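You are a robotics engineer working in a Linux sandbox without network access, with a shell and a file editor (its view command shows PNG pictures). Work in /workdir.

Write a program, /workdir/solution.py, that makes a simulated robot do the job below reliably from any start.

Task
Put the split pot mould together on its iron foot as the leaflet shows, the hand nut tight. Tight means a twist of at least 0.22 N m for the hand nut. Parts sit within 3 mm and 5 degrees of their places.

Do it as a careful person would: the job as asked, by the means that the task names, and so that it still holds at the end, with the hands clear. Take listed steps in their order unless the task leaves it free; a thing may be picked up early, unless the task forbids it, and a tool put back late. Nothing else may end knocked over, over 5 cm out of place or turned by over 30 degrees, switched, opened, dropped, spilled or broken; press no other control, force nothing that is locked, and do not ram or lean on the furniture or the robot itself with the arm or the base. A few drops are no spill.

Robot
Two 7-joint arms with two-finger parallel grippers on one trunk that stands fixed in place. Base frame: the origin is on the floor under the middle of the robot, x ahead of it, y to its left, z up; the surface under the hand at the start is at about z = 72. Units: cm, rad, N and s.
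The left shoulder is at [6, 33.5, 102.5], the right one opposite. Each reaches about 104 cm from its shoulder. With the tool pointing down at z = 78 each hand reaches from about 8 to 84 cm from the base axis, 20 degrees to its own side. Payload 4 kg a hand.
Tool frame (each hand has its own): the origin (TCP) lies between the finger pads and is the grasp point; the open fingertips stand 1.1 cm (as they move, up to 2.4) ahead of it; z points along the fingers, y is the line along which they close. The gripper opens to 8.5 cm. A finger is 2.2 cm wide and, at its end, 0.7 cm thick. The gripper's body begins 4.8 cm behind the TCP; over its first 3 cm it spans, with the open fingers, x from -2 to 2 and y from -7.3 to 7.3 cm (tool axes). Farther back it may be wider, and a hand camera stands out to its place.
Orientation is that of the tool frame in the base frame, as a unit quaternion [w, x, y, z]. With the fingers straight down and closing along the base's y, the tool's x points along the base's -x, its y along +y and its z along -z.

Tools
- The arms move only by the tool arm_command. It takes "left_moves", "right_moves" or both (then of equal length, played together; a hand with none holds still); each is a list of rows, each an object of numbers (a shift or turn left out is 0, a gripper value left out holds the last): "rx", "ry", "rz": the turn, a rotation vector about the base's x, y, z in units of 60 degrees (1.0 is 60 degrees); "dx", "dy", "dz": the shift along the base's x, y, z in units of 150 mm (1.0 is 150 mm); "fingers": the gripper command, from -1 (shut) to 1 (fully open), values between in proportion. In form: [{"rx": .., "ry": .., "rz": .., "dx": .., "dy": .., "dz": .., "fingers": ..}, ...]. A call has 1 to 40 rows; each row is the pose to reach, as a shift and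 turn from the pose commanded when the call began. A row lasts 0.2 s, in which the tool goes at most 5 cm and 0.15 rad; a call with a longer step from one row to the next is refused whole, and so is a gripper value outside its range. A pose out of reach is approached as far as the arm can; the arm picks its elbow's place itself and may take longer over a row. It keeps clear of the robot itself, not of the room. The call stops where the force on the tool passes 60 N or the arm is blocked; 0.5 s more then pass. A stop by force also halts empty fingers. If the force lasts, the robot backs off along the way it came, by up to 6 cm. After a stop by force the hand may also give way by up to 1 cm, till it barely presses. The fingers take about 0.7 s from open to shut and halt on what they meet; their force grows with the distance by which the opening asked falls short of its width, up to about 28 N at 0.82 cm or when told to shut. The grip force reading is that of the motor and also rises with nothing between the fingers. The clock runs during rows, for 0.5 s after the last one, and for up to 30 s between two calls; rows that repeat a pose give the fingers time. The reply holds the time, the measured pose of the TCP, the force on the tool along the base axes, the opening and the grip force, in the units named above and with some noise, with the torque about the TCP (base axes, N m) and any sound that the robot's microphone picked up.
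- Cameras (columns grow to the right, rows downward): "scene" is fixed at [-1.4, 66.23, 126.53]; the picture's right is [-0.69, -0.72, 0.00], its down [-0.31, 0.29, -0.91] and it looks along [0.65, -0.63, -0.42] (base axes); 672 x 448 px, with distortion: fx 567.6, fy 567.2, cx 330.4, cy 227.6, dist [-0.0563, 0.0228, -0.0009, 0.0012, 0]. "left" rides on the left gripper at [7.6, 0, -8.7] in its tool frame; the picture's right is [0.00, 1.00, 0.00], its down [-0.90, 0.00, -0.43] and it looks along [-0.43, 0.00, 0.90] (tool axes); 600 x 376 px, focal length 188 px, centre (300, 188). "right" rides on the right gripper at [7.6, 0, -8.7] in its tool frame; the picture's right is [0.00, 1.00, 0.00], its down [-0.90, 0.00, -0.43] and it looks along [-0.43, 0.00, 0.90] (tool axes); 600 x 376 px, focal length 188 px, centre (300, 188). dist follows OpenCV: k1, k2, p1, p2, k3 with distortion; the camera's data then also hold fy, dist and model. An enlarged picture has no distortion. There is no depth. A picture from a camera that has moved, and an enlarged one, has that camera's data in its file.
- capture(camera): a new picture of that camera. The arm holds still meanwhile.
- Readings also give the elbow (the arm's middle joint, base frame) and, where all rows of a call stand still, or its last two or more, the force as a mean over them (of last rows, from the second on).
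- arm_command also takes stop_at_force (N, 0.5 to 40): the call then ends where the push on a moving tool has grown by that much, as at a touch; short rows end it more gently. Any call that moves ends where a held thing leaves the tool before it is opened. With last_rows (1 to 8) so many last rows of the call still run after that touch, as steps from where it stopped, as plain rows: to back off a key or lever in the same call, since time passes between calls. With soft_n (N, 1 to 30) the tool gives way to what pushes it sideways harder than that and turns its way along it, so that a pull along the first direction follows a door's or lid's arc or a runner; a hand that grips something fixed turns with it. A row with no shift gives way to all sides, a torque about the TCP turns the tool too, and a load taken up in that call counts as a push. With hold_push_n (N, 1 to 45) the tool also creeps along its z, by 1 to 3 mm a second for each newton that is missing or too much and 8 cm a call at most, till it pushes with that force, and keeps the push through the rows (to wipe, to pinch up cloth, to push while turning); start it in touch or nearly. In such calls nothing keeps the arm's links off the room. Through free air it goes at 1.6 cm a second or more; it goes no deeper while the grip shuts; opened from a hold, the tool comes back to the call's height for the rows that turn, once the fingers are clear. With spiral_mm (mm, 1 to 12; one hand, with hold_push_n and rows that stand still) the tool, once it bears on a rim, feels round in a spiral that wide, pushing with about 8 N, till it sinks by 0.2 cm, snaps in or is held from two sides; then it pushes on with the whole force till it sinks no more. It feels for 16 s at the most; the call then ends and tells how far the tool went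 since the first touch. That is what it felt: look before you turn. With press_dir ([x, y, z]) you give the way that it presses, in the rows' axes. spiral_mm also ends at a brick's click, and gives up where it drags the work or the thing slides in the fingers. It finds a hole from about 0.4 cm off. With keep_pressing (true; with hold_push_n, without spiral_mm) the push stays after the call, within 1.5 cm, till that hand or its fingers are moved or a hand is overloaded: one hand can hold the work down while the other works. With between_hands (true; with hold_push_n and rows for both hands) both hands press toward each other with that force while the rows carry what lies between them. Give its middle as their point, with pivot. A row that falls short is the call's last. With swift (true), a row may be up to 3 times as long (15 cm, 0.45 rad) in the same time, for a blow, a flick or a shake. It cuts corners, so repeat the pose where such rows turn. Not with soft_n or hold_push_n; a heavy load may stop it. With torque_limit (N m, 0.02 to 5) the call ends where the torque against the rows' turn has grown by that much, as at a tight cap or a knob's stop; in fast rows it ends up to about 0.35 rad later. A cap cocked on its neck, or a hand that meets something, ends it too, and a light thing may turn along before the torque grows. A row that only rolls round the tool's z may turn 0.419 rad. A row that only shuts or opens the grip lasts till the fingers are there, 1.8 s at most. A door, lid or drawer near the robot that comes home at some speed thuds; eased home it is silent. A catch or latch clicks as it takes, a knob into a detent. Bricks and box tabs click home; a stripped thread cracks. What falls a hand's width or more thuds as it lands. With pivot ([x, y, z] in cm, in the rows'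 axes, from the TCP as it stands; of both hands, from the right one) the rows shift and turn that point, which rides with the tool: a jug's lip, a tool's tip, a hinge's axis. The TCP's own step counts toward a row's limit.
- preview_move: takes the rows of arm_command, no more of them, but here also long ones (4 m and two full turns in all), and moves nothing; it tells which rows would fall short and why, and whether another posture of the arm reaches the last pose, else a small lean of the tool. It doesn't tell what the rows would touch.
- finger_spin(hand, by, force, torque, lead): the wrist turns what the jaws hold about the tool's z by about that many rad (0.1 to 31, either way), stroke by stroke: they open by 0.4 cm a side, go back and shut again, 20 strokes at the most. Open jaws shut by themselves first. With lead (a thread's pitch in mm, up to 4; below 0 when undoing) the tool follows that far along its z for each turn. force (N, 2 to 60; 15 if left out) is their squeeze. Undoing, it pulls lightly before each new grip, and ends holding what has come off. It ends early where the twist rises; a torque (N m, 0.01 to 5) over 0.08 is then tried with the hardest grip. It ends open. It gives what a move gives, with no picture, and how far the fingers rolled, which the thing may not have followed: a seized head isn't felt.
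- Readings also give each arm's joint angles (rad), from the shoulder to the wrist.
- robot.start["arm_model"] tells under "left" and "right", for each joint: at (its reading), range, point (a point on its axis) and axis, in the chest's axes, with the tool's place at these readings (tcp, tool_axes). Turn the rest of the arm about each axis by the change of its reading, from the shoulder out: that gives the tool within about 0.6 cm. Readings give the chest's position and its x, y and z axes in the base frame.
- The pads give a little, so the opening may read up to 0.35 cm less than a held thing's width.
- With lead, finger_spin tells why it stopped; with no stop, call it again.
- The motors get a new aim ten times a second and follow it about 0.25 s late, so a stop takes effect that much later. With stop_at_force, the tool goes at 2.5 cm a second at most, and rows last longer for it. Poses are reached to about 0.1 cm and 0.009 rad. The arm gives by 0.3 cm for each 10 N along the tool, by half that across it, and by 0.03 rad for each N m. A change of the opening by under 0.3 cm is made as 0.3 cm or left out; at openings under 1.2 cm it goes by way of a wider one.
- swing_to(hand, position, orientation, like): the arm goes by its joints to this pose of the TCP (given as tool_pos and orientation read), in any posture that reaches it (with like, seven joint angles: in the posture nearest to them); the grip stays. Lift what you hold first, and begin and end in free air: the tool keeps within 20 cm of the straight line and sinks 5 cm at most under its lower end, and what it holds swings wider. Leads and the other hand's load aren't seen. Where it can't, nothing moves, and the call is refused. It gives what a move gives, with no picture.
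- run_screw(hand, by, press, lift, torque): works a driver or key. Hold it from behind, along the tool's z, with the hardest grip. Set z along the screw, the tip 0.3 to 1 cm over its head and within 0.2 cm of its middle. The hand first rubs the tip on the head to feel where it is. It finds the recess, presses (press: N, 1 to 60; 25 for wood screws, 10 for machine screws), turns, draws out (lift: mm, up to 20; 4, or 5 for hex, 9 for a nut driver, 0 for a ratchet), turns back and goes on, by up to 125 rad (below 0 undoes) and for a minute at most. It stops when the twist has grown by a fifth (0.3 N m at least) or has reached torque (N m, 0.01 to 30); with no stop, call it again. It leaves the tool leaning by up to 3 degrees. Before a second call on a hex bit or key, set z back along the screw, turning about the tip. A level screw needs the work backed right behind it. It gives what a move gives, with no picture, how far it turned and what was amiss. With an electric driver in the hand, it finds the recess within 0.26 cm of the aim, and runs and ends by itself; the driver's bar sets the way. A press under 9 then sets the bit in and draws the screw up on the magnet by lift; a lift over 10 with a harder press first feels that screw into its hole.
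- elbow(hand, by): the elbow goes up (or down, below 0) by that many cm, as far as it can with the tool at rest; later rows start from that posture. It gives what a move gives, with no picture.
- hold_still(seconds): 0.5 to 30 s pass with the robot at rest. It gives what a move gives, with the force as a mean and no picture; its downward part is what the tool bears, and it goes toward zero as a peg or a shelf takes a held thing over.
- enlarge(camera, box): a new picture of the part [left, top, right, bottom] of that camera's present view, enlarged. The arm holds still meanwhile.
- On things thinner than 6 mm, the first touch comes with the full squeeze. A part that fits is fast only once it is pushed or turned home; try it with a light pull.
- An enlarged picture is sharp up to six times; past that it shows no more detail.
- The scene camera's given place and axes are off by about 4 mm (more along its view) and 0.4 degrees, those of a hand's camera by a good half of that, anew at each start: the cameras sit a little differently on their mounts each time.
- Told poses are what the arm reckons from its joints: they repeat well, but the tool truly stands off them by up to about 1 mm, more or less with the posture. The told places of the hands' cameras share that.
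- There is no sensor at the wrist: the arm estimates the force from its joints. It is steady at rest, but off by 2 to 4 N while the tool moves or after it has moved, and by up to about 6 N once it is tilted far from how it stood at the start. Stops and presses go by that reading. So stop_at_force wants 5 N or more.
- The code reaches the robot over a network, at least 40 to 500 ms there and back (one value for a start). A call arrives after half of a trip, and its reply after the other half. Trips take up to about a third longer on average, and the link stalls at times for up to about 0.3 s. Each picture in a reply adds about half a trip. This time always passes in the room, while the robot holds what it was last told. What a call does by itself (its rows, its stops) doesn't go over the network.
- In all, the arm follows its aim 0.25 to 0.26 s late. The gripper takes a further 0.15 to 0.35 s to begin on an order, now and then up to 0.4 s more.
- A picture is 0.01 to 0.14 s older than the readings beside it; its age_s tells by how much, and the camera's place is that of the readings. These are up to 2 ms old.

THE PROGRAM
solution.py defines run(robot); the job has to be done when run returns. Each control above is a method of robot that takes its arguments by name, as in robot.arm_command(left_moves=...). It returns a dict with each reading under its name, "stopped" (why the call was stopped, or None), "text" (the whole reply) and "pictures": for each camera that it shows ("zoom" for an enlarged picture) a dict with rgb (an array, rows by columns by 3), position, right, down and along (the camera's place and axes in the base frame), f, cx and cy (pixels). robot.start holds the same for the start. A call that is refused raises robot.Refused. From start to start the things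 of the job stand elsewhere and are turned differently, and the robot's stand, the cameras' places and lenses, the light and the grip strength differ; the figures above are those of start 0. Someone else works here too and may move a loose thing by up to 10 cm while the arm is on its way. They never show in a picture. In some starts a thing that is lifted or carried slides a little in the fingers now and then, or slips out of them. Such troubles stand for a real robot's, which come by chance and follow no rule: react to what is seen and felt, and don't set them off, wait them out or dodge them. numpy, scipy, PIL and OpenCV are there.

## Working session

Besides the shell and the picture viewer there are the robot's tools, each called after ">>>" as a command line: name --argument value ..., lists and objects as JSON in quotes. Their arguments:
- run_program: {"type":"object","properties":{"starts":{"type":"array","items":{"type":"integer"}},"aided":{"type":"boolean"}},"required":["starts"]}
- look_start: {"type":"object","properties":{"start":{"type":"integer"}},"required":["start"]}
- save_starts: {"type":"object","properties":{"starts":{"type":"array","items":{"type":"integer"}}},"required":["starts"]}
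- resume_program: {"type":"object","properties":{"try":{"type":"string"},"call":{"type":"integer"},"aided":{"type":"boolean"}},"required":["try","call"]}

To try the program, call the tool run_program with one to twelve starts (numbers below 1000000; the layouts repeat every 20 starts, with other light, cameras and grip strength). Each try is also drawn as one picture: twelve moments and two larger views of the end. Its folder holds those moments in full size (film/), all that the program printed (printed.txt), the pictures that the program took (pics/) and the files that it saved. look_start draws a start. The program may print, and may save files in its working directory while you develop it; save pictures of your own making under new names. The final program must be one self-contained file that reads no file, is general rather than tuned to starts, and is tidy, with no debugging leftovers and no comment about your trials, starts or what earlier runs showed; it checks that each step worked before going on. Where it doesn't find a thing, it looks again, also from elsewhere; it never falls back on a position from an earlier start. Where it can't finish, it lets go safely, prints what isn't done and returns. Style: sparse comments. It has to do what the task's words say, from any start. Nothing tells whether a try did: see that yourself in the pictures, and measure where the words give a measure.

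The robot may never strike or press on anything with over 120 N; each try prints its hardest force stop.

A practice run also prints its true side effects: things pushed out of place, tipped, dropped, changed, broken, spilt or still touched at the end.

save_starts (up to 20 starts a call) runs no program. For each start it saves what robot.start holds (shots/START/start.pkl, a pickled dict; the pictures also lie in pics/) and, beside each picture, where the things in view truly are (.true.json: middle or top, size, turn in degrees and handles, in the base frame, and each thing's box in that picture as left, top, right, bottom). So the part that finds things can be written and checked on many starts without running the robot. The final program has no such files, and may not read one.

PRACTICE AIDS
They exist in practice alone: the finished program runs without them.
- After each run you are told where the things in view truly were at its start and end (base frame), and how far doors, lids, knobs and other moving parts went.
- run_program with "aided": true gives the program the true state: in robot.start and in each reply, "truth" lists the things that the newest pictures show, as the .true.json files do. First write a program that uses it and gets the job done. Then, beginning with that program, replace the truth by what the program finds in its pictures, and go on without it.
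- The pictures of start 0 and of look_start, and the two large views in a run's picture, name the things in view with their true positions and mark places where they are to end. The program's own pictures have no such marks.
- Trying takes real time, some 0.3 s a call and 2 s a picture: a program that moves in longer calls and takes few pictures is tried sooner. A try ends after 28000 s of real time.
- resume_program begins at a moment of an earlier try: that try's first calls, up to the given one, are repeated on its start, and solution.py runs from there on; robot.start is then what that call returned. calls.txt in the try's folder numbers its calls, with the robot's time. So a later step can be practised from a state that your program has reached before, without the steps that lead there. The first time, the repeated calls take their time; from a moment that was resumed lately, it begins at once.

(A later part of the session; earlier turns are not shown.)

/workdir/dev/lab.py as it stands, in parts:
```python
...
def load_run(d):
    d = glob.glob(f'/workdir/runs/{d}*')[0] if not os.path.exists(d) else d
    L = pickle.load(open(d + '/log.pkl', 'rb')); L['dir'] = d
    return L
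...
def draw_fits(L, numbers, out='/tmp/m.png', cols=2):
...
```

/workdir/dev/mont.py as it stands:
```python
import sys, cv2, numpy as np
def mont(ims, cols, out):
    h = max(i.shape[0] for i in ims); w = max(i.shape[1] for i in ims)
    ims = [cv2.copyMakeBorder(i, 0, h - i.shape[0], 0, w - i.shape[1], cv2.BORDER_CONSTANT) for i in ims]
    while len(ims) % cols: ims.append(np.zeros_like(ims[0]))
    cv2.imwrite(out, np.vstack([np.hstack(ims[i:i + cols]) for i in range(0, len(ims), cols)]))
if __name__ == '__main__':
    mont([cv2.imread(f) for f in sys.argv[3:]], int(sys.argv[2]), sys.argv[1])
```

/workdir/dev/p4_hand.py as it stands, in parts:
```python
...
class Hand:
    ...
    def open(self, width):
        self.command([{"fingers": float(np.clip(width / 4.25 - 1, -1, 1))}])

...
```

View /workdir/runs/021_start105/film.png

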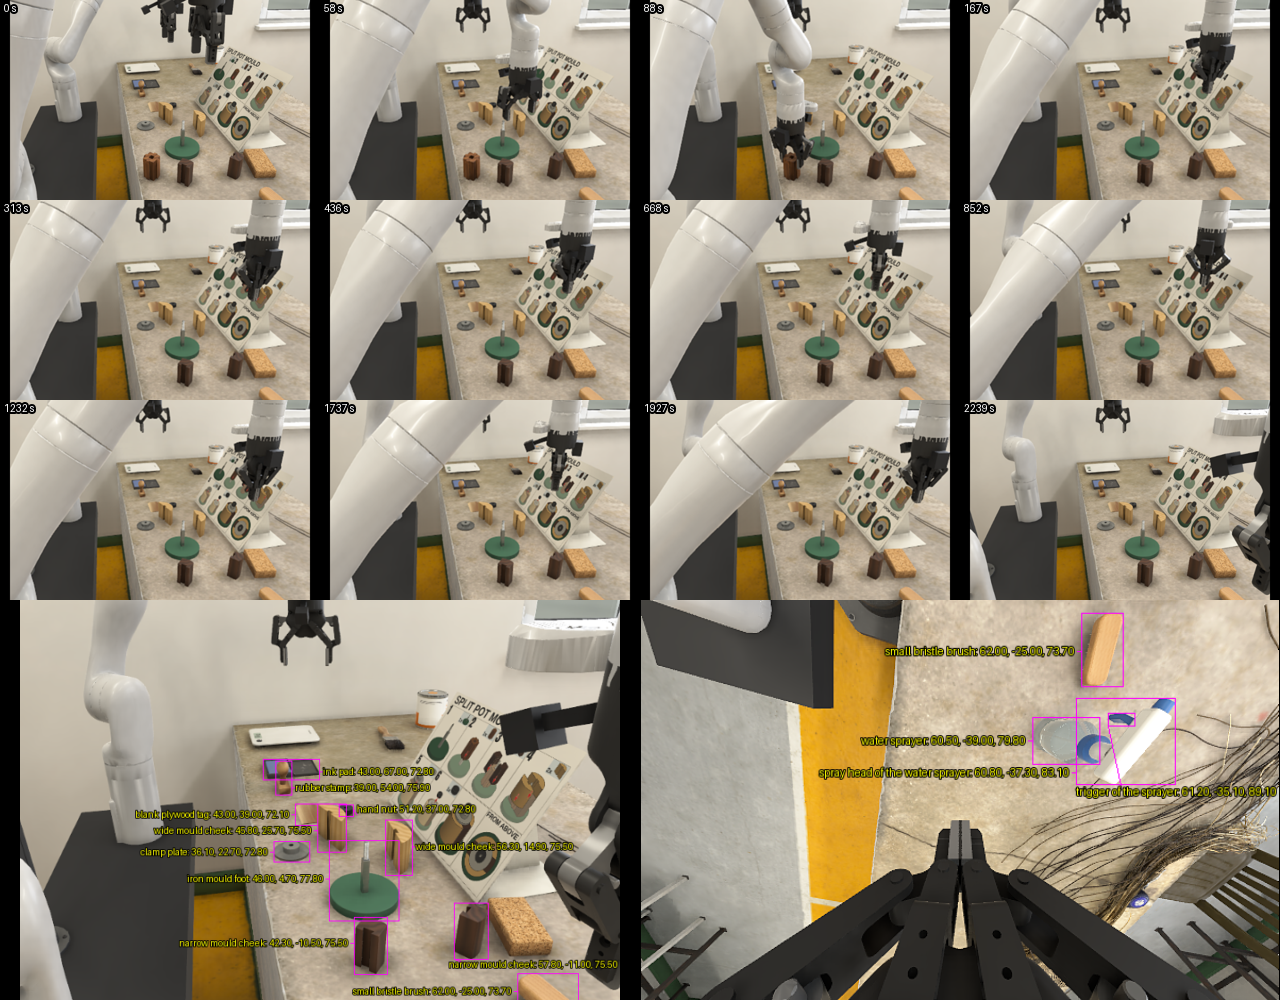

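```bash
cd /workdir; awk '/> grasp/{c++} c==1' runs/021_start105/dev.txt | head -12 | cut -c1-220; for s in 101 102 103 106 107 108 110 111 112; do echo == $s; grep -h "finger_spin\|TROUBLE in add the hand nut\|confirm.*nut" runs/021_start$s/dev.txt | sed "s/finger_spin//; s/'force': 15, //; s/, 'lead': 1.25//; s/the twist at the wrist rose/TWIST/" | cut -c1-250; grep -h "< insert" runs/021_start$s/dev.txt | tail -1; done
```

```text
[29 80s] > grasp right
[30 82s]    cmd1 r  [33.33 -5.86 87.77] F [-1.  -1.3 -0.3] M [ 0.27 -0.09 -0.08] w 6.25 j7 0.101 
[31 84s]    cmd3 r  [33.36 -6.02 82.14] F [-1.9 -0.4 -1.1] M [ 0.04 -0.29 -0.02] w 6.25 j7 0.112 
[32 86s]    cmd9 r {'stop_at_force': 8} [33.35 -6.09 78.43] F [-2.2 -0.1  0. ] M [ 0.03 -0.34  0.08] w 6.25 j7 0.122 
[33 88s]    cmd1 r  [33.38 -6.07 78.47] F [-1.9  0.2  0. ] M [-0.11 -0.32  0.09] w 4.81 j7 0.122 
[34 90s]    cmd3 r  [33.38 -6.06 79.46] F [-1.2 -0.8 -3.2] M [ 0.15 -0.04 -0.12] w 4.81 j7 0.117 
[35 92s]    cmd10 r  [33.4  -6.03 91.35] F [-1.5 -0.3  0.4] M [ 0.06 -0.08  0.13] w 3.66 j7 0.091 STOP stopped in row 6 (right hand): the held thing left the tool; the commanded pose is now the measured one heard=thud
[35 92s] TROUBLE in add the core slipped out of the fingers
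[35 92s] > survey
[36 96s]    cmd19 r  [ 43.98 -46.02 105.84] F [-2.2 -1.1 -0.3] M [ 0.1  -0.23  0.02] w 0.0 j7 2.257 
[37 100s]    cmd16 l  [ 45.99  28.06 103.89] F [-0.2  2.4  1.2] M [-0.41  0.01  0.07] w 8.51 j7 2.927 
[39 104s]    cmd12 l  [ 57.92  11.99 103.9 ] F [0.4 1.3 1.7] M [-0.3   0.02 -0.06] w 8.51 j7 2.628 
== 101
[192 469s]     l {'by': 12.5, 'torque': 0.15} [44.23 -4.42 85.35] F [ 0.7 -1.7  2.1] M [ 0.41  0.03 -0.21] w 4.84 j7 1.662  fingers rolled=12.497 strokes=5
[193 531s]     l {'by': 12.5, 'torque': 0.15} [44.3  -4.4  85.08] F [-0.1 -1.4  1.3] M [ 0.31 -0.01 -0.08] w 4.76 j7 1.574  fingers rolled=12.497 strokes=5
[194 594s]     l {'by': 12.5, 'torque': 0.15} [44.31 -4.5  84.74] F [-1.4 -1.1  1.9] M [ 0.31 -0.36 -0.16] w 4.72 j7 1.508  fingers rolled=12.497 strokes=5
[195 607s]     l {'by': 12.5, 'torque': 0.15} [44.29 -4.51 84.78] F [-1.7 -2.2  2.7] M [ 0.47 -0.17  0.01] w 4.76 j7 1.719 STOP TWIST to the torque asked for fingers rolled=0.209 strokes=2
[196 619s]     l {'by': 1.2, 'torque': 0.36} [44.29 -4.49 84.79] F [-1.8 -2.4  2.1] M [ 0.36 -0.22  0.08] w 4.76 j7 1.916 STOP TWIST to the torque asked for fingers rolled=0.017 strokes=2
[199 622s] fit/confirm/add v[73] nut [44.32 -4.46 82.28] yaw 4.7 lean 0.1 support 0.90
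[191 408s] < insert cpu 0.1 off [-0.01 -0.05  0.81]
== 102
[168 372s]     l {'by': 12.5, 'torque': 0.15} [47.64  3.73 85.28] F [ 0.1 -1.5 -0.4] M [0.21 0.05 0.2 ] w 5.08 j7 1.307  fingers rolled=12.497 strokes=6
[169 434s]     l {'by': 12.5, 'torque': 0.15} [47.69  3.72 84.98] F [-0.5  0.2  0.8] M [-0.04 -0.07  0.1 ] w 5.08 j7 1.26  fingers rolled=12.497 strokes=6
[170 495s]     l {'by': 12.5, 'torque': 0.15} [47.57  3.72 84.71] F [ 0.1 -0.3 -0.3] M [ 0.03 -0.04  0.18] w 5.08 j7 1.203  fingers rolled=12.497 strokes=6
[171 507s]     l {'by': 12.5, 'torque': 0.15} [47.52  3.67 84.76] F [-0.3 -0.1 -0.3] M [-0.02 -0.08  0.16] w 4.84 j7 1.307 STOP TWIST to the torque asked for fingers rolled=0.035 strokes=2
[172 520s]     l {'by': 1.2, 'torque': 0.36} [47.53  3.67 84.79] F [-0.1 -0.6 -0.8] M [-0.02  0.    0.25] w 4.76 j7 1.468 STOP TWIST to the torque asked for fingers rolled=0.017 strokes=2
[175 522s] fit/confirm/add v[63] nut [47.65  3.69 82.29] yaw -0.4 lean 0.3 support 0.91
[167 312s] < insert cpu 0.1 off [ 0.02 -0.1   0.86]
== 103
[195 498s]     l {'by': 12.5, 'torque': 0.15} [54.77 -3.2  85.43] F [-0.4 -0.3 -2. ] M [ 0.17 -0.14  0.16] w 4.88 j7 0.939  fingers rolled=12.497 strokes=6
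[196 563s]     l {'by': 12.5, 'torque': 0.15} [54.76 -3.19 85.34] F [-0.3 -0.7 -2.2] M [0.14 0.02 0.14] w 4.76 j7 0.888  fingers rolled=12.497 strokes=6
[197 627s]     l {'by': 12.5, 'torque': 0.15} [54.78 -3.17 85.16] F [-0.9  0.  -2.1] M [-0.05 -0.05  0.16] w 4.76 j7 0.843  fingers rolled=12.497 strokes=6
[198 640s]     l {'by': 12.5, 'torque': 0.15} [54.78 -3.17 85.19] F [ 0.8 -0.6 -4.2] M [0.1  0.09 0.23] w 4.76 j7 1.049 STOP TWIST to the torque asked for fingers rolled=0.035 strokes=2
[199 652s]     l {'by': 12.5, 'torque': 0.15} [54.79 -3.18 85.24] F [-0.5  0.8 -1.8] M [-0.16 -0.12  0.22] w 4.76 j7 1.061 STOP TWIST to the torque asked for fingers rolled=0.017 strokes=2
[199 652s] TROUBLE in add the hand nut doesn't run down
[224 718s]     r {'by': 12.5, 'torque': 0.15} [54.76 -3.19 85.1 ] F [-1.1  0.1  1.7] M [ 0.04 -0.23  0.12] w 4.88 j7 -1.018 STOP TWIST to the torque asked for fingers rolled=0.017 strokes=2
[225 731s]     r {'by': 1.2, 'torque': 0.36} [54.77 -3.19 85.1 ] F [-1.9 -2.4 -0.6] M [ 0.33 -0.37  0.02] w 4.76 j7 -1.18 STOP TWIST to the torque asked for fingers rolled=0.017 strokes=2
[228 734s] fit/confirm/add v[81] nut [54.8  -3.23 82.32] yaw 25.9 lean 0.1 support 0.81
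[194 438s] < insert cpu 0.1 off [ 0.05 -0.    0.91]
== 106
[169 410s]     l {'by': 12.5, 'torque': 0.15} [62.6   5.99 85.7 ] F [ 0.6  0.3 -1.3] M [-0.02  0.21  0.05] w 5.12 j7 1.14  fingers rolled=12.497 strokes=6
[170 473s]     l {'by': 12.5, 'torque': 0.15} [62.61  5.96 85.56] F [ 0.6 -1.7  1.3] M [ 0.42  0.17 -0.25] w 5.12 j7 1.103  fingers rolled=12.497 strokes=6
[171 536s]     l {'by': 12.5, 'torque': 0.15} [62.56  5.94 85.39] F [ 2.  -0.2  0.2] M [0.1  0.33 0.03] w 5.12 j7 1.03  fingers rolled=12.497 strokes=6
[172 549s]     l {'by': 12.5, 'torque': 0.15} [62.55  5.94 85.41] F [ 0.8 -0.8 -1.5] M [0.23 0.17 0.01] w 5.12 j7 1.333 STOP TWIST to the torque asked for fingers rolled=0.209 strokes=2
[173 561s]     l {'by': 12.5, 'torque': 0.15} [62.55  5.96 85.43] F [ 1.7  0.4 -0.1] M [-0.03  0.2   0.17] w 5.12 j7 1.361 STOP TWIST to the torque asked for fingers rolled=0.017 strokes=2
[173 561s] TROUBLE in add the hand nut doesn't run down
[199 628s]     l {'by': 12.5, 'torque': 0.15} [62.71  5.92 85.03] F [ 1.7 -0.4 -0.3] M [0.14 0.35 0.02] w 5.08 j7 -0.042 STOP TWIST to the torque asked for fingers rolled=0.035 strokes=2
[200 643s]     l {'by': 1.2, 'torque': 0.36} [62.67  5.89 85.08] F [3.6 0.1 0.2] M [-0.12  0.5  -0.12] w 5.08 j7 0.593 STOP TWIST to the torque asked for fingers rolled=0.489 strokes=2
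[203 645s] fit/confirm/add v[72] nut [62.64  5.95 82.34] yaw 26.8 lean 0.2 support 0.89
[168 350s] < insert cpu 0.1 off [ 0.01 -0.06  0.92]
== 107
[280 632s]     r {'by': 12.5, 'torque': 0.15} [ 46.23 -11.07  85.35] F [-0.1 -0.6  0.3] M [ 0.13 -0.27 -0.16] w 4.8 j7 -3.065  fingers rolled=10.612 strokes=8
[281 692s]     r {'by': 12.5, 'torque': 0.15} [ 46.25 -11.03  85.11] F [-0.5 -1.5  0.3] M [ 0.26 -0.3  -0.07] w 4.99 j7 -3.014  fingers rolled=12.217 strokes=5
[282 752s]     r {'by': 12.5, 'torque': 0.15} [ 46.24 -11.07  84.8 ] F [-0.3 -0.9 -0.2] M [ 0.32 -0.17 -0.08] w 4.97 j7 -3.023  fingers rolled=12.497 strokes=5
[283 779s]     r {'by': 12.5, 'torque': 0.15} [ 46.29 -11.05  84.83] F [-1.1 -0.8 -0.2] M [ 0.08 -0.35  0.02] w 4.92 j7 -1.651 STOP TWIST to the torque asked for fingers rolled=2.496 strokes=3
[284 793s]     r {'by': 1.2, 'torque': 0.36} [ 46.29 -11.03  84.79] F [-0.2 -0.6 -0.3] M [ 0.23 -0.31 -0.15] w 4.92 j7 -2.082 STOP TWIST to the torque asked for fingers rolled=0.367 strokes=2
[287 795s] fit/confirm/add v[95] nut [ 46.29 -11.06  82.39] yaw 27.8 lean 0.3 support 0.96
[279 567s] < insert cpu 0.2 off [-0.12 -0.    0.92]
== 108
[285 724s]     l {'by': 12.5, 'torque': 0.15} [48.6  -1.62 85.31] F [-0.1  1.1  0.5] M [-0.08 -0.02  0.06] w 4.83 j7 1.346  fingers rolled=12.497 strokes=6
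[286 788s]     l {'by': 12.5, 'torque': 0.15} [48.57 -1.63 85.12] F [-0.3  0.7  1.6] M [-0.16  0.04 -0.07] w 4.75 j7 1.304  fingers rolled=12.497 strokes=6
[287 851s]     l {'by': 12.5, 'torque': 0.15} [48.58 -1.59 84.78] F [-1.   0.4  1.2] M [-0.01  0.    0.08] w 4.71 j7 1.25  fingers rolled=12.497 strokes=6
[288 864s]     l {'by': 12.5, 'torque': 0.15} [48.59 -1.6  84.78] F [-0.5 -0.7  2.6] M [ 0.04 -0.04 -0.13] w 4.71 j7 1.609 STOP TWIST to the torque asked for fingers rolled=0.367 strokes=2
[289 878s]     l {'by': 1.2, 'torque': 0.36} [48.6  -1.61 84.78] F [0.  0.4 2.4] M [-0.04 -0.04 -0.09] w 4.71 j7 1.904 STOP TWIST to the torque asked for fingers rolled=0.297 strokes=2
[292 881s] fit/confirm/add v[105] nut [48.54 -1.66 82.28] yaw 1.1 lean 0.2 support 0.95
[284 654s] < insert cpu 0.1 off [ 0.02 -0.02  0.88]
== 110
[170 383s]     l {'by': 12.5, 'torque': 0.15} [63.59  7.57 85.27] F [-0.4 -1.1 -1. ] M [ 0.11 -0.14 -0.06] w 5.09 j7 1.71  fingers rolled=12.497 strokes=5
[171 445s]     l {'by': 12.5, 'torque': 0.15} [63.47  7.6  84.99] F [-1.4 -0.4 -1.4] M [-0.03 -0.31  0.05] w 5.04 j7 1.634  fingers rolled=12.497 strokes=5
[172 505s]     l {'by': 12.5, 'torque': 0.15} [63.45  7.49 84.7 ] F [ 0.4 -0.9  0. ] M [ 0.06 -0.05 -0.02] w 5.04 j7 1.557  fingers rolled=12.497 strokes=5
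[173 518s]     l {'by': 12.5, 'torque': 0.15} [63.48  7.49 84.74] F [ 0.4 -0.2 -0.7] M [-0.01  0.08 -0.05] w 5.04 j7 1.841 STOP TWIST to the torque asked for fingers rolled=0.209 strokes=2
[174 531s]     l {'by': 1.2, 'torque': 0.36} [63.49  7.52 84.75] F [ 0.9 -2.2 -0.3] M [ 0.34 -0.01 -0.16] w 5.04 j7 2.152 STOP TWIST to the torque asked for fingers rolled=0.192 strokes=2
[177 533s] fit/confirm/add v[59] nut [63.54  7.55 82.27] yaw -1.5 lean 0.3 support 0.90
[169 324s] < insert cpu 0.1 off [-0.13  0.06  0.89]
== 111
[198 419s]     r {'by': 12.5, 'torque': 0.15} [ 56.9  -10.23  85.36] F [0.5 0.8 0.8] M [-0.14 -0.1  -0.19] w 4.83 j7 -1.461  fingers rolled=12.497 strokes=5
[199 480s]     r {'by': 12.5, 'torque': 0.15} [ 56.94 -10.23  85.17] F [-0.5  1.   0.3] M [-0.21 -0.05 -0.26] w 4.76 j7 -1.415  fingers rolled=12.497 strokes=6
[200 545s]     r {'by': 12.5, 'torque': 0.15} [ 56.94 -10.22  84.92] F [-2.2  0.5 -0.2] M [-0.27 -0.54 -0.24] w 4.76 j7 -1.363  fingers rolled=12.497 strokes=6
[201 557s]     r {'by': 12.5, 'torque': 0.15} [ 56.95 -10.22  84.94] F [-2.1  0.4  0.1] M [-0.22 -0.29 -0.12] w 4.76 j7 -1.562 STOP TWIST to the torque asked for fingers rolled=0.192 strokes=2
[202 570s]     r {'by': 1.2, 'torque': 0.36} [ 56.95 -10.2   84.96] F [-0.8 -0.5  1.4] M [-0.16 -0.23 -0.2 ] w 4.76 j7 -1.805 STOP TWIST to the torque asked for fingers rolled=0.035 strokes=2
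[205 572s] fit/confirm/add v[75] nut [ 56.88 -10.25  82.37] yaw 1.7 lean 0.2 support 0.95
[197 368s] < insert cpu 0.1 off [ 0.02 -0.01  0.91]
== 112
[226 496s]     r {'by': 12.5, 'torque': 0.15} [55.28 -8.61 85.26] F [-0.2  0.3 -0.6] M [ 0.03 -0.11  0.02] w 5.09 j7 -2.812  fingers rolled=12.497 strokes=5
[227 557s]     r {'by': 12.5, 'torque': 0.15} [55.33 -8.58 85.03] F [-0.5 -0.4 -0.5] M [ 0.03 -0.2  -0.02] w 5.09 j7 -2.766  fingers rolled=12.497 strokes=5
[228 618s]     r {'by': 12.5, 'torque': 0.15} [55.29 -8.58 84.77] F [-0.2  0.  -0.8] M [ 0.07 -0.05  0.09] w 4.99 j7 -2.728  fingers rolled=12.497 strokes=5
[229 640s]     r {'by': 12.5, 'torque': 0.15} [55.24 -8.58 84.78] F [-0.8  0.4 -0.1] M [-0.03 -0.19  0.05] w 4.96 j7 -0.271 STOP TWIST to the torque asked for fingers rolled=0.035 strokes=2
[230 656s]     r {'by': 1.2, 'torque': 0.36} [55.25 -8.53 84.8 ] F [ 1.2  0.6 -0.4] M [-0.05  0.05 -0.01] w 4.86 j7 -1.429  fingers rolled=1.204 strokes=3
[230 656s] TROUBLE in add the hand nut doesn't get tight
[258 723s]     r {'by': 12.5, 'torque': 0.15} [55.33 -8.51 84.95] F [ 0.6 -0.6  0.7] M [0.03 0.06 0.01] w 4.86 j7 1.569 STOP TWIST to the torque asked for fingers rolled=0.0 strokes=2
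[259 739s]     r {'by': 1.2, 'torque': 0.36} [55.36 -8.56 84.99] F [-0.3 -0.7 -1.4] M [ 0.13 -0.04 -0.01] w 4.86 j7 1.073  fingers rolled=1.204 strokes=2
[259 739s] TROUBLE in add the hand nut doesn't get tight
[286 802s]     r {'by': 12.5, 'torque': 0.15} [55.39 -8.61 85.05] F [0.1 0.4 0.6] M [-0.11 -0.1   0.09] w 4.86 j7 1.501 STOP TWIST to the torque asked for fingers rolled=0.0 strokes=2
[287 816s]     r {'by': 1.2, 'torque': 0.36} [55.34 -8.6  85.07] F [ 0.1 -0.5 -1.7] M [ 0.09 -0.03  0.08] w 4.93 j7 0.892 STOP TWIST to the torque asked for fingers rolled=0.628 strokes=2
[290 819s] fit/confirm/add v[96] nut [55.33 -8.56 82.34] yaw 20.9 lean 0.2 support 0.88
[225 444s] < insert cpu 0.2 off [-0.08  0.08  0.9 ]
```

```bash
cd /workdir; awk '/^\[(9[5-9]|10[0-9]|11[0-2]) /' runs/021_start101/dev.txt | grep "fit/\|TROUB\|> add\|search" | cut -c1-190; echo; awk '/^\[(3[3-9]|4[0-2]) /' runs/021_start110/dev.txt | grep -v "^.*> " | cut -c1-230; echo;  awk '/^\[(8[3-9]|9[01]) /' runs/021_start111/dev.txt | grep -v "^.*> " | cut -c1-230; python - <<'E'
exec(open('/workdir/dev/lab.py').read())
L=load_run('021_start101')
n=[f['views'][0] for f in L['fits'] if f['who'] in('check_mould','measure') and f['support']<0.6]
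print(n); draw_fits(L,[n[0]-1,n[0],n[0]+1,n[0]-2],'/tmp/m.png')
import re
for d in sorted(glob.glob('/workdir/runs/021*')):
    L=load_run(d)
    print(d[-3:],{w:[round(f['support'],2) for f in L['fits'] if f['who']==w and f['support']<0.8] for w in('check_mould','measure','check_load','confirm')})
E
```

```text
[95 202s] fit/check_mould/insert v[35] foot [44.3  -4.49 71.89] yaw 162.5 lean 0.1 support 0.83
[99 214s] fit/confirm/add v[36] wide [41.03 -3.54 73.52] yaw 163.1 lean 0.2 support 0.97
[99 214s] > add wide
[112 245s] fit/calibrate/g v[37, 38, 39, 40, 41, 42] foot [44.43 -4.5  71.89] yaw 162.7 lean 0.2 support 0.67
[112 245s] fit/<genexpr>/calibrate v[37] foot [44.43 -4.5  71.9 ] yaw 162.7 lean 0.2 support 0.32
[112 245s] fit/<genexpr>/calibrate v[38] foot [44.42 -4.5  71.89] yaw 162.8 lean 0.2 support 0.34
[112 245s] fit/<genexpr>/calibrate v[39] foot [44.41 -4.51 71.89] yaw 162.6 lean 0.2 support 0.81
[112 245s] fit/<genexpr>/calibrate v[40] foot [44.42 -4.51 71.89] yaw 162.7 lean 0.2 support 0.85
[112 245s] fit/<genexpr>/calibrate v[41] foot [44.43 -4.51 71.88] yaw 162.7 lean 0.2 support 0.91
[112 245s] fit/<genexpr>/calibrate v[42] foot [44.43 -4.48 71.88] yaw 162.7 lean 0.2 support 0.85
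[112 245s] TROUBLE in calibrate the iron foot isn't where it was seen
[112 245s] TROUBLE in add the iron foot isn't where it was seen

[33 87s]    cmd9 l {'stop_at_force': 8} [49.59 18.44 78.44] F [ 0.2 -1.4  2. ] M [ 0.2  -0.07 -0.11] w 6.24 j7 0.539 
[34 89s]    cmd1 l  [49.58 18.44 78.45] F [ 0.2 -1.4  2.2] M [ 0.2  -0.09 -0.1 ] w 4.8 j7 0.539 
[35 90s]    cmd3 l  [49.55 18.46 79.47] F [ 0.9 -0.9 -1.6] M [ 0.07 -0.01 -0.02] w 4.8 j7 0.539 
[36 93s]    cmd10 l  [49.55 18.46 91.29] F [-0.3 -1.2 -0.5] M [ 0.12 -0.15 -0.12] w 4.8 j7 0.541 
[37 93s] fit/check_load/g v[12] core [49.48 18.47 84.84] yaw 40.3 lean 0.5 support 0.87
[37 93s] < check_load cpu 0.1 load [-0.064, 0.035, 6.449] axis [0.008, -0.004, -1.0] x [0.003, -1.0, 0.004]
[38 96s]    cmd12 l  [63.55  7.52 90.73] F [-0.5 -1.6  0.2] M [ 0.15 -0.36  0.07] w 4.8 j7 1.154 
[39 96s] fit/check_load/g v[13] core [63.54  7.52 84.2 ] yaw -3.5 lean 0.5 support 0.91
[39 96s] < check_load cpu 0.1 load [-0.05, 0.051, 6.527] axis [-0.001, -0.007, -1.0] x [-0.003, -1.0, 0.007]
[40 96s] fit/check_mould/insert v[14] foot [63.52  7.56 71.86] yaw 86.6 lean 0.0 support 0.91
[41 101s]    cmd40 l {'stop_at_force': 7} [63.54  7.49 86.45] F [-0.6  1.3  0. ] M [-0.19  0.03  0.02] w 4.8 j7 1.14 STOP stopped in row 19 (left hand): the force on the tool changed by as much as was asked; the commanded pose now
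[42 107s]    cmd2 l {'spiral_mm': 4, 'hold_push_n': 10, 'press_dir': [0, 0, -1]} [63.55  7.55 80.02] F [-0.5 -0.6  0.6] M [ 0.07 -0.19 -0.11] w 4.8 j7 1.136 STOP stopped in row 2 (left hand): it sank and bears again, or is held fr
[42 107s]      TEXT ["left joints allow a turn about the tool's z of: [2.269, -4.712]", 'the left tool went since the first touch: [-0.01, 0.07, -6.42]', 'stopped in row 2 (left hand): it sank and bears again, or is held from two 
[42 107s] < insert cpu 0.1 off [-0.03  0.04  0.04]

[83 172s]    cmd3 l  [49.81  2.62 79.67] F [-0.2  1.6  0.1] M [-0.29 -0.08 -0.24] w 3.61 j7 -1.494 
[84 174s]    cmd10 l  [49.84  2.6  91.49] F [-0.8  1.7 -0.1] M [-0.16  0.   -0.16] w 3.61 j7 -1.546 
[85 174s] fit/check_load/g v[32] narrow [49.8   2.43 84.76] yaw -115.1 lean 1.1 support 0.90
[85 174s] < check_load cpu 0.1 load [-0.189, 0.022, 6.73] axis [0.023, -0.004, -1.0] x [-1.0, 0.003, -0.023]
[86 179s]    cmd22 l  [57.18 -6.47 91.46] F [-0.4  0.  -1. ] M [-0.02  0.1  -0.1 ] w 3.61 j7 0.876 
[87 181s]    cmd5 l  [57.62 -6.9  91.01] F [-0.9  1.3  0.4] M [-0.18 -0.1  -0.07] w 3.61 j7 1.009 
[88 181s] fit/check_load/g v[33] narrow [57.61 -6.89 84.25] yaw 78.4 lean 0.6 support 0.97
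[88 181s] < check_load cpu 0.1 load [-0.157, 0.028, 6.759] axis [0.013, -0.003, -1.0] x [-1.0, -0.003, -0.013]
[89 181s] fit/check_mould/insert v[34] foot [ 56.9  -10.35  71.88] yaw 79.3 lean 0.3 support 0.90
[90 185s]    cmd40 l {'stop_at_force': 7} [57.59 -7.07 87.23] F [-1.4  0.8  2.1] M [-0.04 -0.27  0.01] w 3.61 j7 0.993 STOP stopped in row 18 (left hand): the force on the tool changed by as much as was asked; the commanded pose n
[91 194s]    cmd2 l {'spiral_mm': 4, 'hold_push_n': 10, 'press_dir': [0, 0, -1]} [57.62 -6.87 80.23] F [0.2 0.2 1. ] M [-0.09  0.15  0.02] w 3.61 j7 0.981 STOP stopped in row 2 (left hand): it sank and bears again, or is held from
[91 194s]      TEXT ["left joints allow a turn about the tool's z of: [2.269, -4.538]", 'the left tool went since the first touch: [0.02, 0.21, -6.99]', 'stopped in row 2 (left hand): it sank and bears again, or is held from two s
[91 194s] < insert cpu 0.1 off [ 0.16  0.05 -0.01]
[]Traceback (most recent call last):
  File "<stdin>", line 4, in <module>
IndexError: list index out of range
```

View /tmp/m.png

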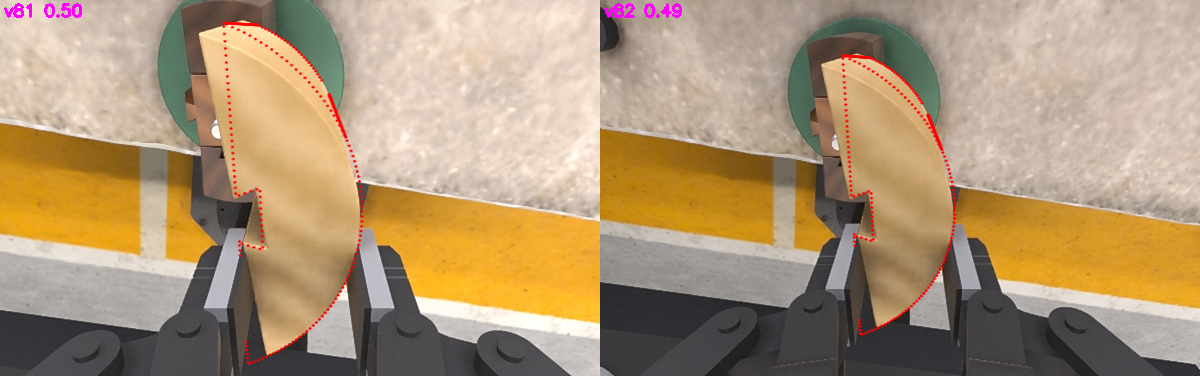

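```bash
cd /workdir/dev; ls -la; cat build.sh; wc -l p*.py; cat p0_head.py p4_hand.py
```

```text
total 148
drwxr-xr-x 5 agent agent  4096 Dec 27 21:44 .
drwxr-xr-x 7 agent agent  4096 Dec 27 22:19 ..
-rw-r--r-- 1 agent agent  1988 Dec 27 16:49 base0.py
-rwxr-xr-x 1 agent agent   202 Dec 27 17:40 build.sh
-rw-r--r-- 1 agent agent  6109 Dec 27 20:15 devlog.py
-rw-r--r-- 1 agent agent   770 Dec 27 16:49 e1.py
-rw-r--r-- 1 agent agent  1521 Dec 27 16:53 e2.py
-rw-r--r-- 1 agent agent  1801 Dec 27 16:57 e3.py
-rw-r--r-- 1 agent agent  1617 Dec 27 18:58 e4.py
-rw-r--r-- 1 agent agent  3029 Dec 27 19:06 lab.py
-rw-r--r-- 1 agent agent   495 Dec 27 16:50 mont.py
drwxr-xr-x 2 agent agent  4096 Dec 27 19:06 old
drwxr-xr-x 2 agent agent  4096 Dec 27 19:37 old2
drwxr-xr-x 2 agent agent  4096 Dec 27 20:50 old3
-rw-r--r-- 1 agent agent  2275 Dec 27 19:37 p0_head.py
-rw-r--r-- 1 agent agent  7826 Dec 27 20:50 p1_shapes.py
-rw-r--r-- 1 agent agent  9452 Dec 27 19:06 p2_vision.py
-rw-r--r-- 1 agent agent  7767 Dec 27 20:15 p3_find.py
-rw-r--r-- 1 agent agent  8530 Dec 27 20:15 p4_hand.py
-rw-r--r-- 1 agent agent 13055 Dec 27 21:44 p5_plan.py
-rw-r--r-- 1 agent agent 20771 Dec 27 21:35 p6_job.py
-rw-r--r-- 1 agent agent  1347 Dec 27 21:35 sab.py
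#!/bin/sh
cd /workdir/dev
if [ "$1" = final ]; then cat p[0-9]_*.py > ../solution.py; else cat p[0-9]_*.py devlog.py $1 > ../solution.py; fi
python -m py_compile ../solution.py && rm -rf ../__pycache__
   94 p0_head.py
  174 p1_shapes.py
  183 p2_vision.py
  165 p3_find.py
  178 p4_hand.py
  256 p5_plan.py
  422 p6_job.py
 1472 total
"""Puts the split pot mould together: core, narrow cheeks, wide cheeks, clamp plate, hand nut.

Parts are located by fitting edge models of them to pictures of the hand cameras.
Units are cm and rad; poses are in the base frame.
"""
from contextlib import suppress
from functools import partial
from itertools import combinations_with_replacement, product

import cv2
import numpy as np
from scipy.spatial import ConvexHull
from scipy.spatial.transform import Rotation

X, Y, Z = np.eye(3)
DOWN = np.diag([-1.0, 1.0, -1.0])


def unit(v):
    return v / np.maximum(np.linalg.norm(v, axis=-1, keepdims=True), 1e-9)


def turn(vector):
    return Rotation.from_rotvec(vector).as_matrix()


def turn_vector(R):
    return Rotation.from_matrix(R).as_rotvec()


def onto(a, b):
    """The shortest turn that takes direction a to direction b."""
    axis = np.cross(a, b)
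    if length(axis) < 1e-6:
        axis = np.cross(a, X if abs(a[0]) < 0.7 else Y)
    return turn(unit(axis) * angle_between(a, b))


def angle_between(a, b):
    return float(np.arccos(np.clip(np.dot(a, b), -1, 1)))


def spin_between(before, after):
    """The part of the turn between two orientations that goes about the vertical."""
    R = after @ before.T
    return float(np.arctan2(R[1, 0] - R[0, 1], R[0, 0] + R[1, 1]))


def wrap(angle, period=2 * np.pi):
    return (angle + period / 2) % period - period / 2


def heading(v):
    return np.arctan2(v[1], v[0])


def flat(v):
    return np.array([v[0], v[1], 0.0])


def length(v):
    return float(np.linalg.norm(v))


def first(entry):
    return entry[0]


def second(entry):
    return entry[1]


class Pose:
    def __init__(self, p=(0, 0, 0), R=np.eye(3)):
        self.p, self.R = np.array(p, float), np.array(R, float)

    def __matmul__(self, other):
        return Pose(self.p + self.R @ other.p, self.R @ other.R)

    def __add__(self, shift):
        return Pose(self.p + shift, self.R)

    def __call__(self, points):
        return np.asarray(points) @ self.R.T + self.p

    def inverse(self):
        return Pose(-self.R.T @ self.p, self.R.T)

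    def turned(self, vector, about=None):
        about = self.p if about is None else about
        R = turn(vector)
        return Pose(about + R @ (self.p - about), R @ self.R)


# ---------------------------------------------------------------- arms

class Trouble(Exception):
    """A step went wrong in a way that a new look and a new try may mend."""


def tilt(pose):
    return angle_between(pose.R[:, 2], -Z)


class Hand:
    """One arm with its gripper and camera."""

    def __init__(self, robot, name, readings):
        self.robot, self.name, self.readings = robot, name, readings
        self.side = 1 if name == "left" else -1
        model, picture = robot.start["arm_model"][name], robot.start["pictures"][name]
        shoulder, elbow, wrist = np.array(model["point"])[1::2]
        self.shoulder = shoulder + robot.start["chest position"]
        self.upper, self.fore = length(elbow - shoulder), length(wrist - elbow)
        self.wrist_back = length(model["tcp"] - wrist)
        tool = Pose(self.pose.p, turn(turn_vector(np.array(model["tool_axes"]).T)))
        self.lens = tool.inverse() @ told_camera(picture)
        self.mount = np.zeros(6)
        self.lens_f, self.frame = picture["f"], np.array(picture["rgb"].shape[1::-1], float)
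        self.aim = self.pose
        self.calibrated = False
        self.load = self.grip = self.rest = self.way_back = None
        self._shapes = {}

    def reading(self, key):
        return self.readings[f"{self.name}_{key}"]

    @property
    def pose(self):
        w, x, y, z = self.reading("orientation")
        return Pose(self.reading("tool_pos"), Rotation.from_quat([x, y, z, w]).as_matrix())

    @property
    def width(self):
        return self.reading("width")

    @property
    def held(self):
        return self.load.at(self.pose @ self.load.pose)

    def gripper(self, pose, width):
        key = round(float(np.clip(width, 0, 8.5)), 1)
        if key not in self._shapes:
            self._shapes[key] = gripper_shape(key)
        return Body("gripper", pose, self._shapes[key])

    def slack(self, pose):
        """About how many cm this pose lies from a stretched arm or from an upright upper arm."""
        wrist = pose.p - self.wrist_back * pose.R[:, 2] - self.shoulder
        over_shoulder = length(wrist - self.upper * Z) - self.fore
        return min(self.upper + self.fore - length(wrist), over_shoulder, length(wrist) - 25)

    def forearm(self, pose):
        """The forearm's direction in the tool's axes, with the elbow up."""
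        wrist = pose.p - self.wrist_back * pose.R[:, 2] - self.shoulder
        along = (self.upper ** 2 - self.fore ** 2 + wrist @ wrist) / (2 * length(wrist))
        up = unit(Z - wrist * wrist[2] / (wrist @ wrist))
        elbow = along * unit(wrist) + np.sqrt(max(self.upper ** 2 - along ** 2, 0)) * up
        return pose.R.T @ unit(wrist - elbow)

    def wind(self, pose):
        """About how far the last joint is wound at this pose; it can't pass half a turn."""
        return wrap(-self.side * heading(self.forearm(pose)) - 0.24)

    def straightened(self, pose, place):
        """The pose at this place with the fingers down and the last joint as at the given pose."""
        down = Pose(place, DOWN)
        return down.turned(Z * self.side * (self.wind(down) - self.wind(pose)))

    def path(self, stops, start=None, step=3.5):
        """Poses a row apart through the stops, rolling the way that keeps the last joint off its end."""
        here = start or self.aim
        joint = self.wind(here)
        if start is None:
            actual = self.reading("joint angles")[6]
            joint = actual + wrap(joint - actual)
        poses = []
        for stop in stops:
            roll = spin_between(here.R, stop.R)
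            swing = self.side * (heading(stop.p - self.shoulder) - heading(here.p - self.shoulder))
            joint += swing - self.side * roll
            joint += wrap(self.wind(stop) - joint)
            if abs(joint) > np.pi + (0.5 if abs(roll) < 0.5 else 0) and not self.way_back:
                roll += self.side * np.sign(joint) * 2 * np.pi
                joint = wrap(joint)
            rest = turn_vector(here.R.T @ turn(-Z * roll) @ stop.R)
            count = int(max(length(stop.p - here.p) / step, (abs(roll) + length(rest)) / 0.14)) + 1
            poses += [Pose(here.p + t * (stop.p - here.p), turn(Z * roll * t) @ here.R @ turn(rest * t))
                      for t in np.arange(1, count + 1) / count]
            here = stop
        return poses

    def call(self, control, expected=None, **arguments):
        """Makes a call and keeps track of the commanded pose, from which the next rows count."""
        reply = getattr(self.robot, control)(**arguments)
        self.readings.update(reply)
        aim, pose = expected or self.aim, self.pose
        self.aim = Pose(aim.p if length(aim.p - pose.p) < 0.2 and not reply["stopped"] else pose.p,
                        aim.R if length(turn_vector(aim.R @ pose.R.T)) < 0.02 else pose.R)
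        if self.load and (self.width < self.grip.width - 1.2 or "left the tool" in (reply["stopped"] or "")):
            kind, self.load = self.load.kind, None
            raise Trouble(f"the {NAMES[kind]} slipped out of the fingers")
        return reply

    def command(self, rows, expected=None, **options):
        return self.call("arm_command", expected, **{f"{self.name}_moves": rows}, **options)

    def row(self, pose):
        change = [*(pose.p - self.aim.p) / 15, *turn_vector(pose.R @ self.aim.R.T) / (np.pi / 3)]
        return dict(zip(("dx", "dy", "dz", "rx", "ry", "rz"), map(float, change)))

    def move(self, *stops, step=3.5, settle=1, **options):
        """Moves through the stops. Returns why the arm was stopped, or None."""
        poses = self.path(stops, step=step)
        while poses:
            rows = []
            for pose in poses[:40 - settle]:
                if length(turn_vector(pose.R @ self.aim.R.T)) > 2.9:
                    break
                rows.append(self.row(pose))
            last, poses = poses[len(rows) - 1], poses[len(rows):]
            stopped = self.command(rows + rows[-1:] * (0 if poses else settle), last, **options)["stopped"]
            if stopped:
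                return stopped
            if poses:
                poses = self.path(poses[:1]) + poses[1:]
        return None

    @property
    def twisted(self):
        """Whether the elbow has left its usual place over and ahead of the shoulder."""
        joints = self.reading("joint angles")
        return joints[1] < 0 or abs(joints[0]) > 1.9 or abs(joints[2]) > 1.9

    def untwist(self):
        with suppress(self.robot.Refused):
            self.call("swing_to", hand=self.name, position=self.pose.p.tolist(), orientation=self.reading("orientation"),
                      like=[0, 0.4, -0.3, 1.4, 0.1, 1.4, float(self.wind(self.pose))])

    def go(self, *stops):
        """Moves through free air, and makes sure that it got there."""
        stopped = self.move(*stops, settle=2)
        if stopped:
            raise Trouble(f"the {self.name} arm was stopped on its way: {stopped}")
        if length(self.pose.p - stops[-1].p) > 0.6 or length(turn_vector(stops[-1].R @ self.pose.R.T)) > 0.06:
            raise Trouble(f"the {self.name} arm doesn't reach {stops[-1].p.round(1)}")

    def open(self, width):
        self.command([{"fingers": float(np.clip(width / 4.25 - 1, -1, 1))}])

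    def picture(self, box, at_load=False):
        picture = self.robot.enlarge(camera=self.name, box=[float(v) for v in box])["pictures"]["zoom"]
        camera = told_camera(picture)
        # The camera is tied to the told TCP, so that pictures and moves share one frame.
        tool = Pose(self.pose.p, camera.R @ self.lens.R.T)
        return View(dict(picture, position=tool(self.lens.p)), self.mount, self.gripper(tool, self.width),
                    self.held if self.load and not at_load else None)

    def overview(self):
        return self.picture(self.frame[[0, 1, 0, 1]] * [0.18, 0, 0.82, 0.64])

    def look(self, points, margin=1.0, at_load=False):
        """A picture enlarged to show the points with a margin of so many cm."""
        local = (self.pose @ self.lens).inverse()(points)
        depth = np.maximum(local[:, 2:], 3)
        uv, pad = self.frame / 2 + self.lens_f * local[:, :2] / depth, margin * self.lens_f / depth
        low, high = (uv - pad).min(0), (uv + pad).max(0)
        half = self.frame / 2 * np.clip(((high - low) / self.frame).max(), 1 / 6, 1)
        centre = np.clip((low + high) / 2, half, self.frame - half)
        return self.picture([*(centre - half), *(centre + half)], at_load)
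```

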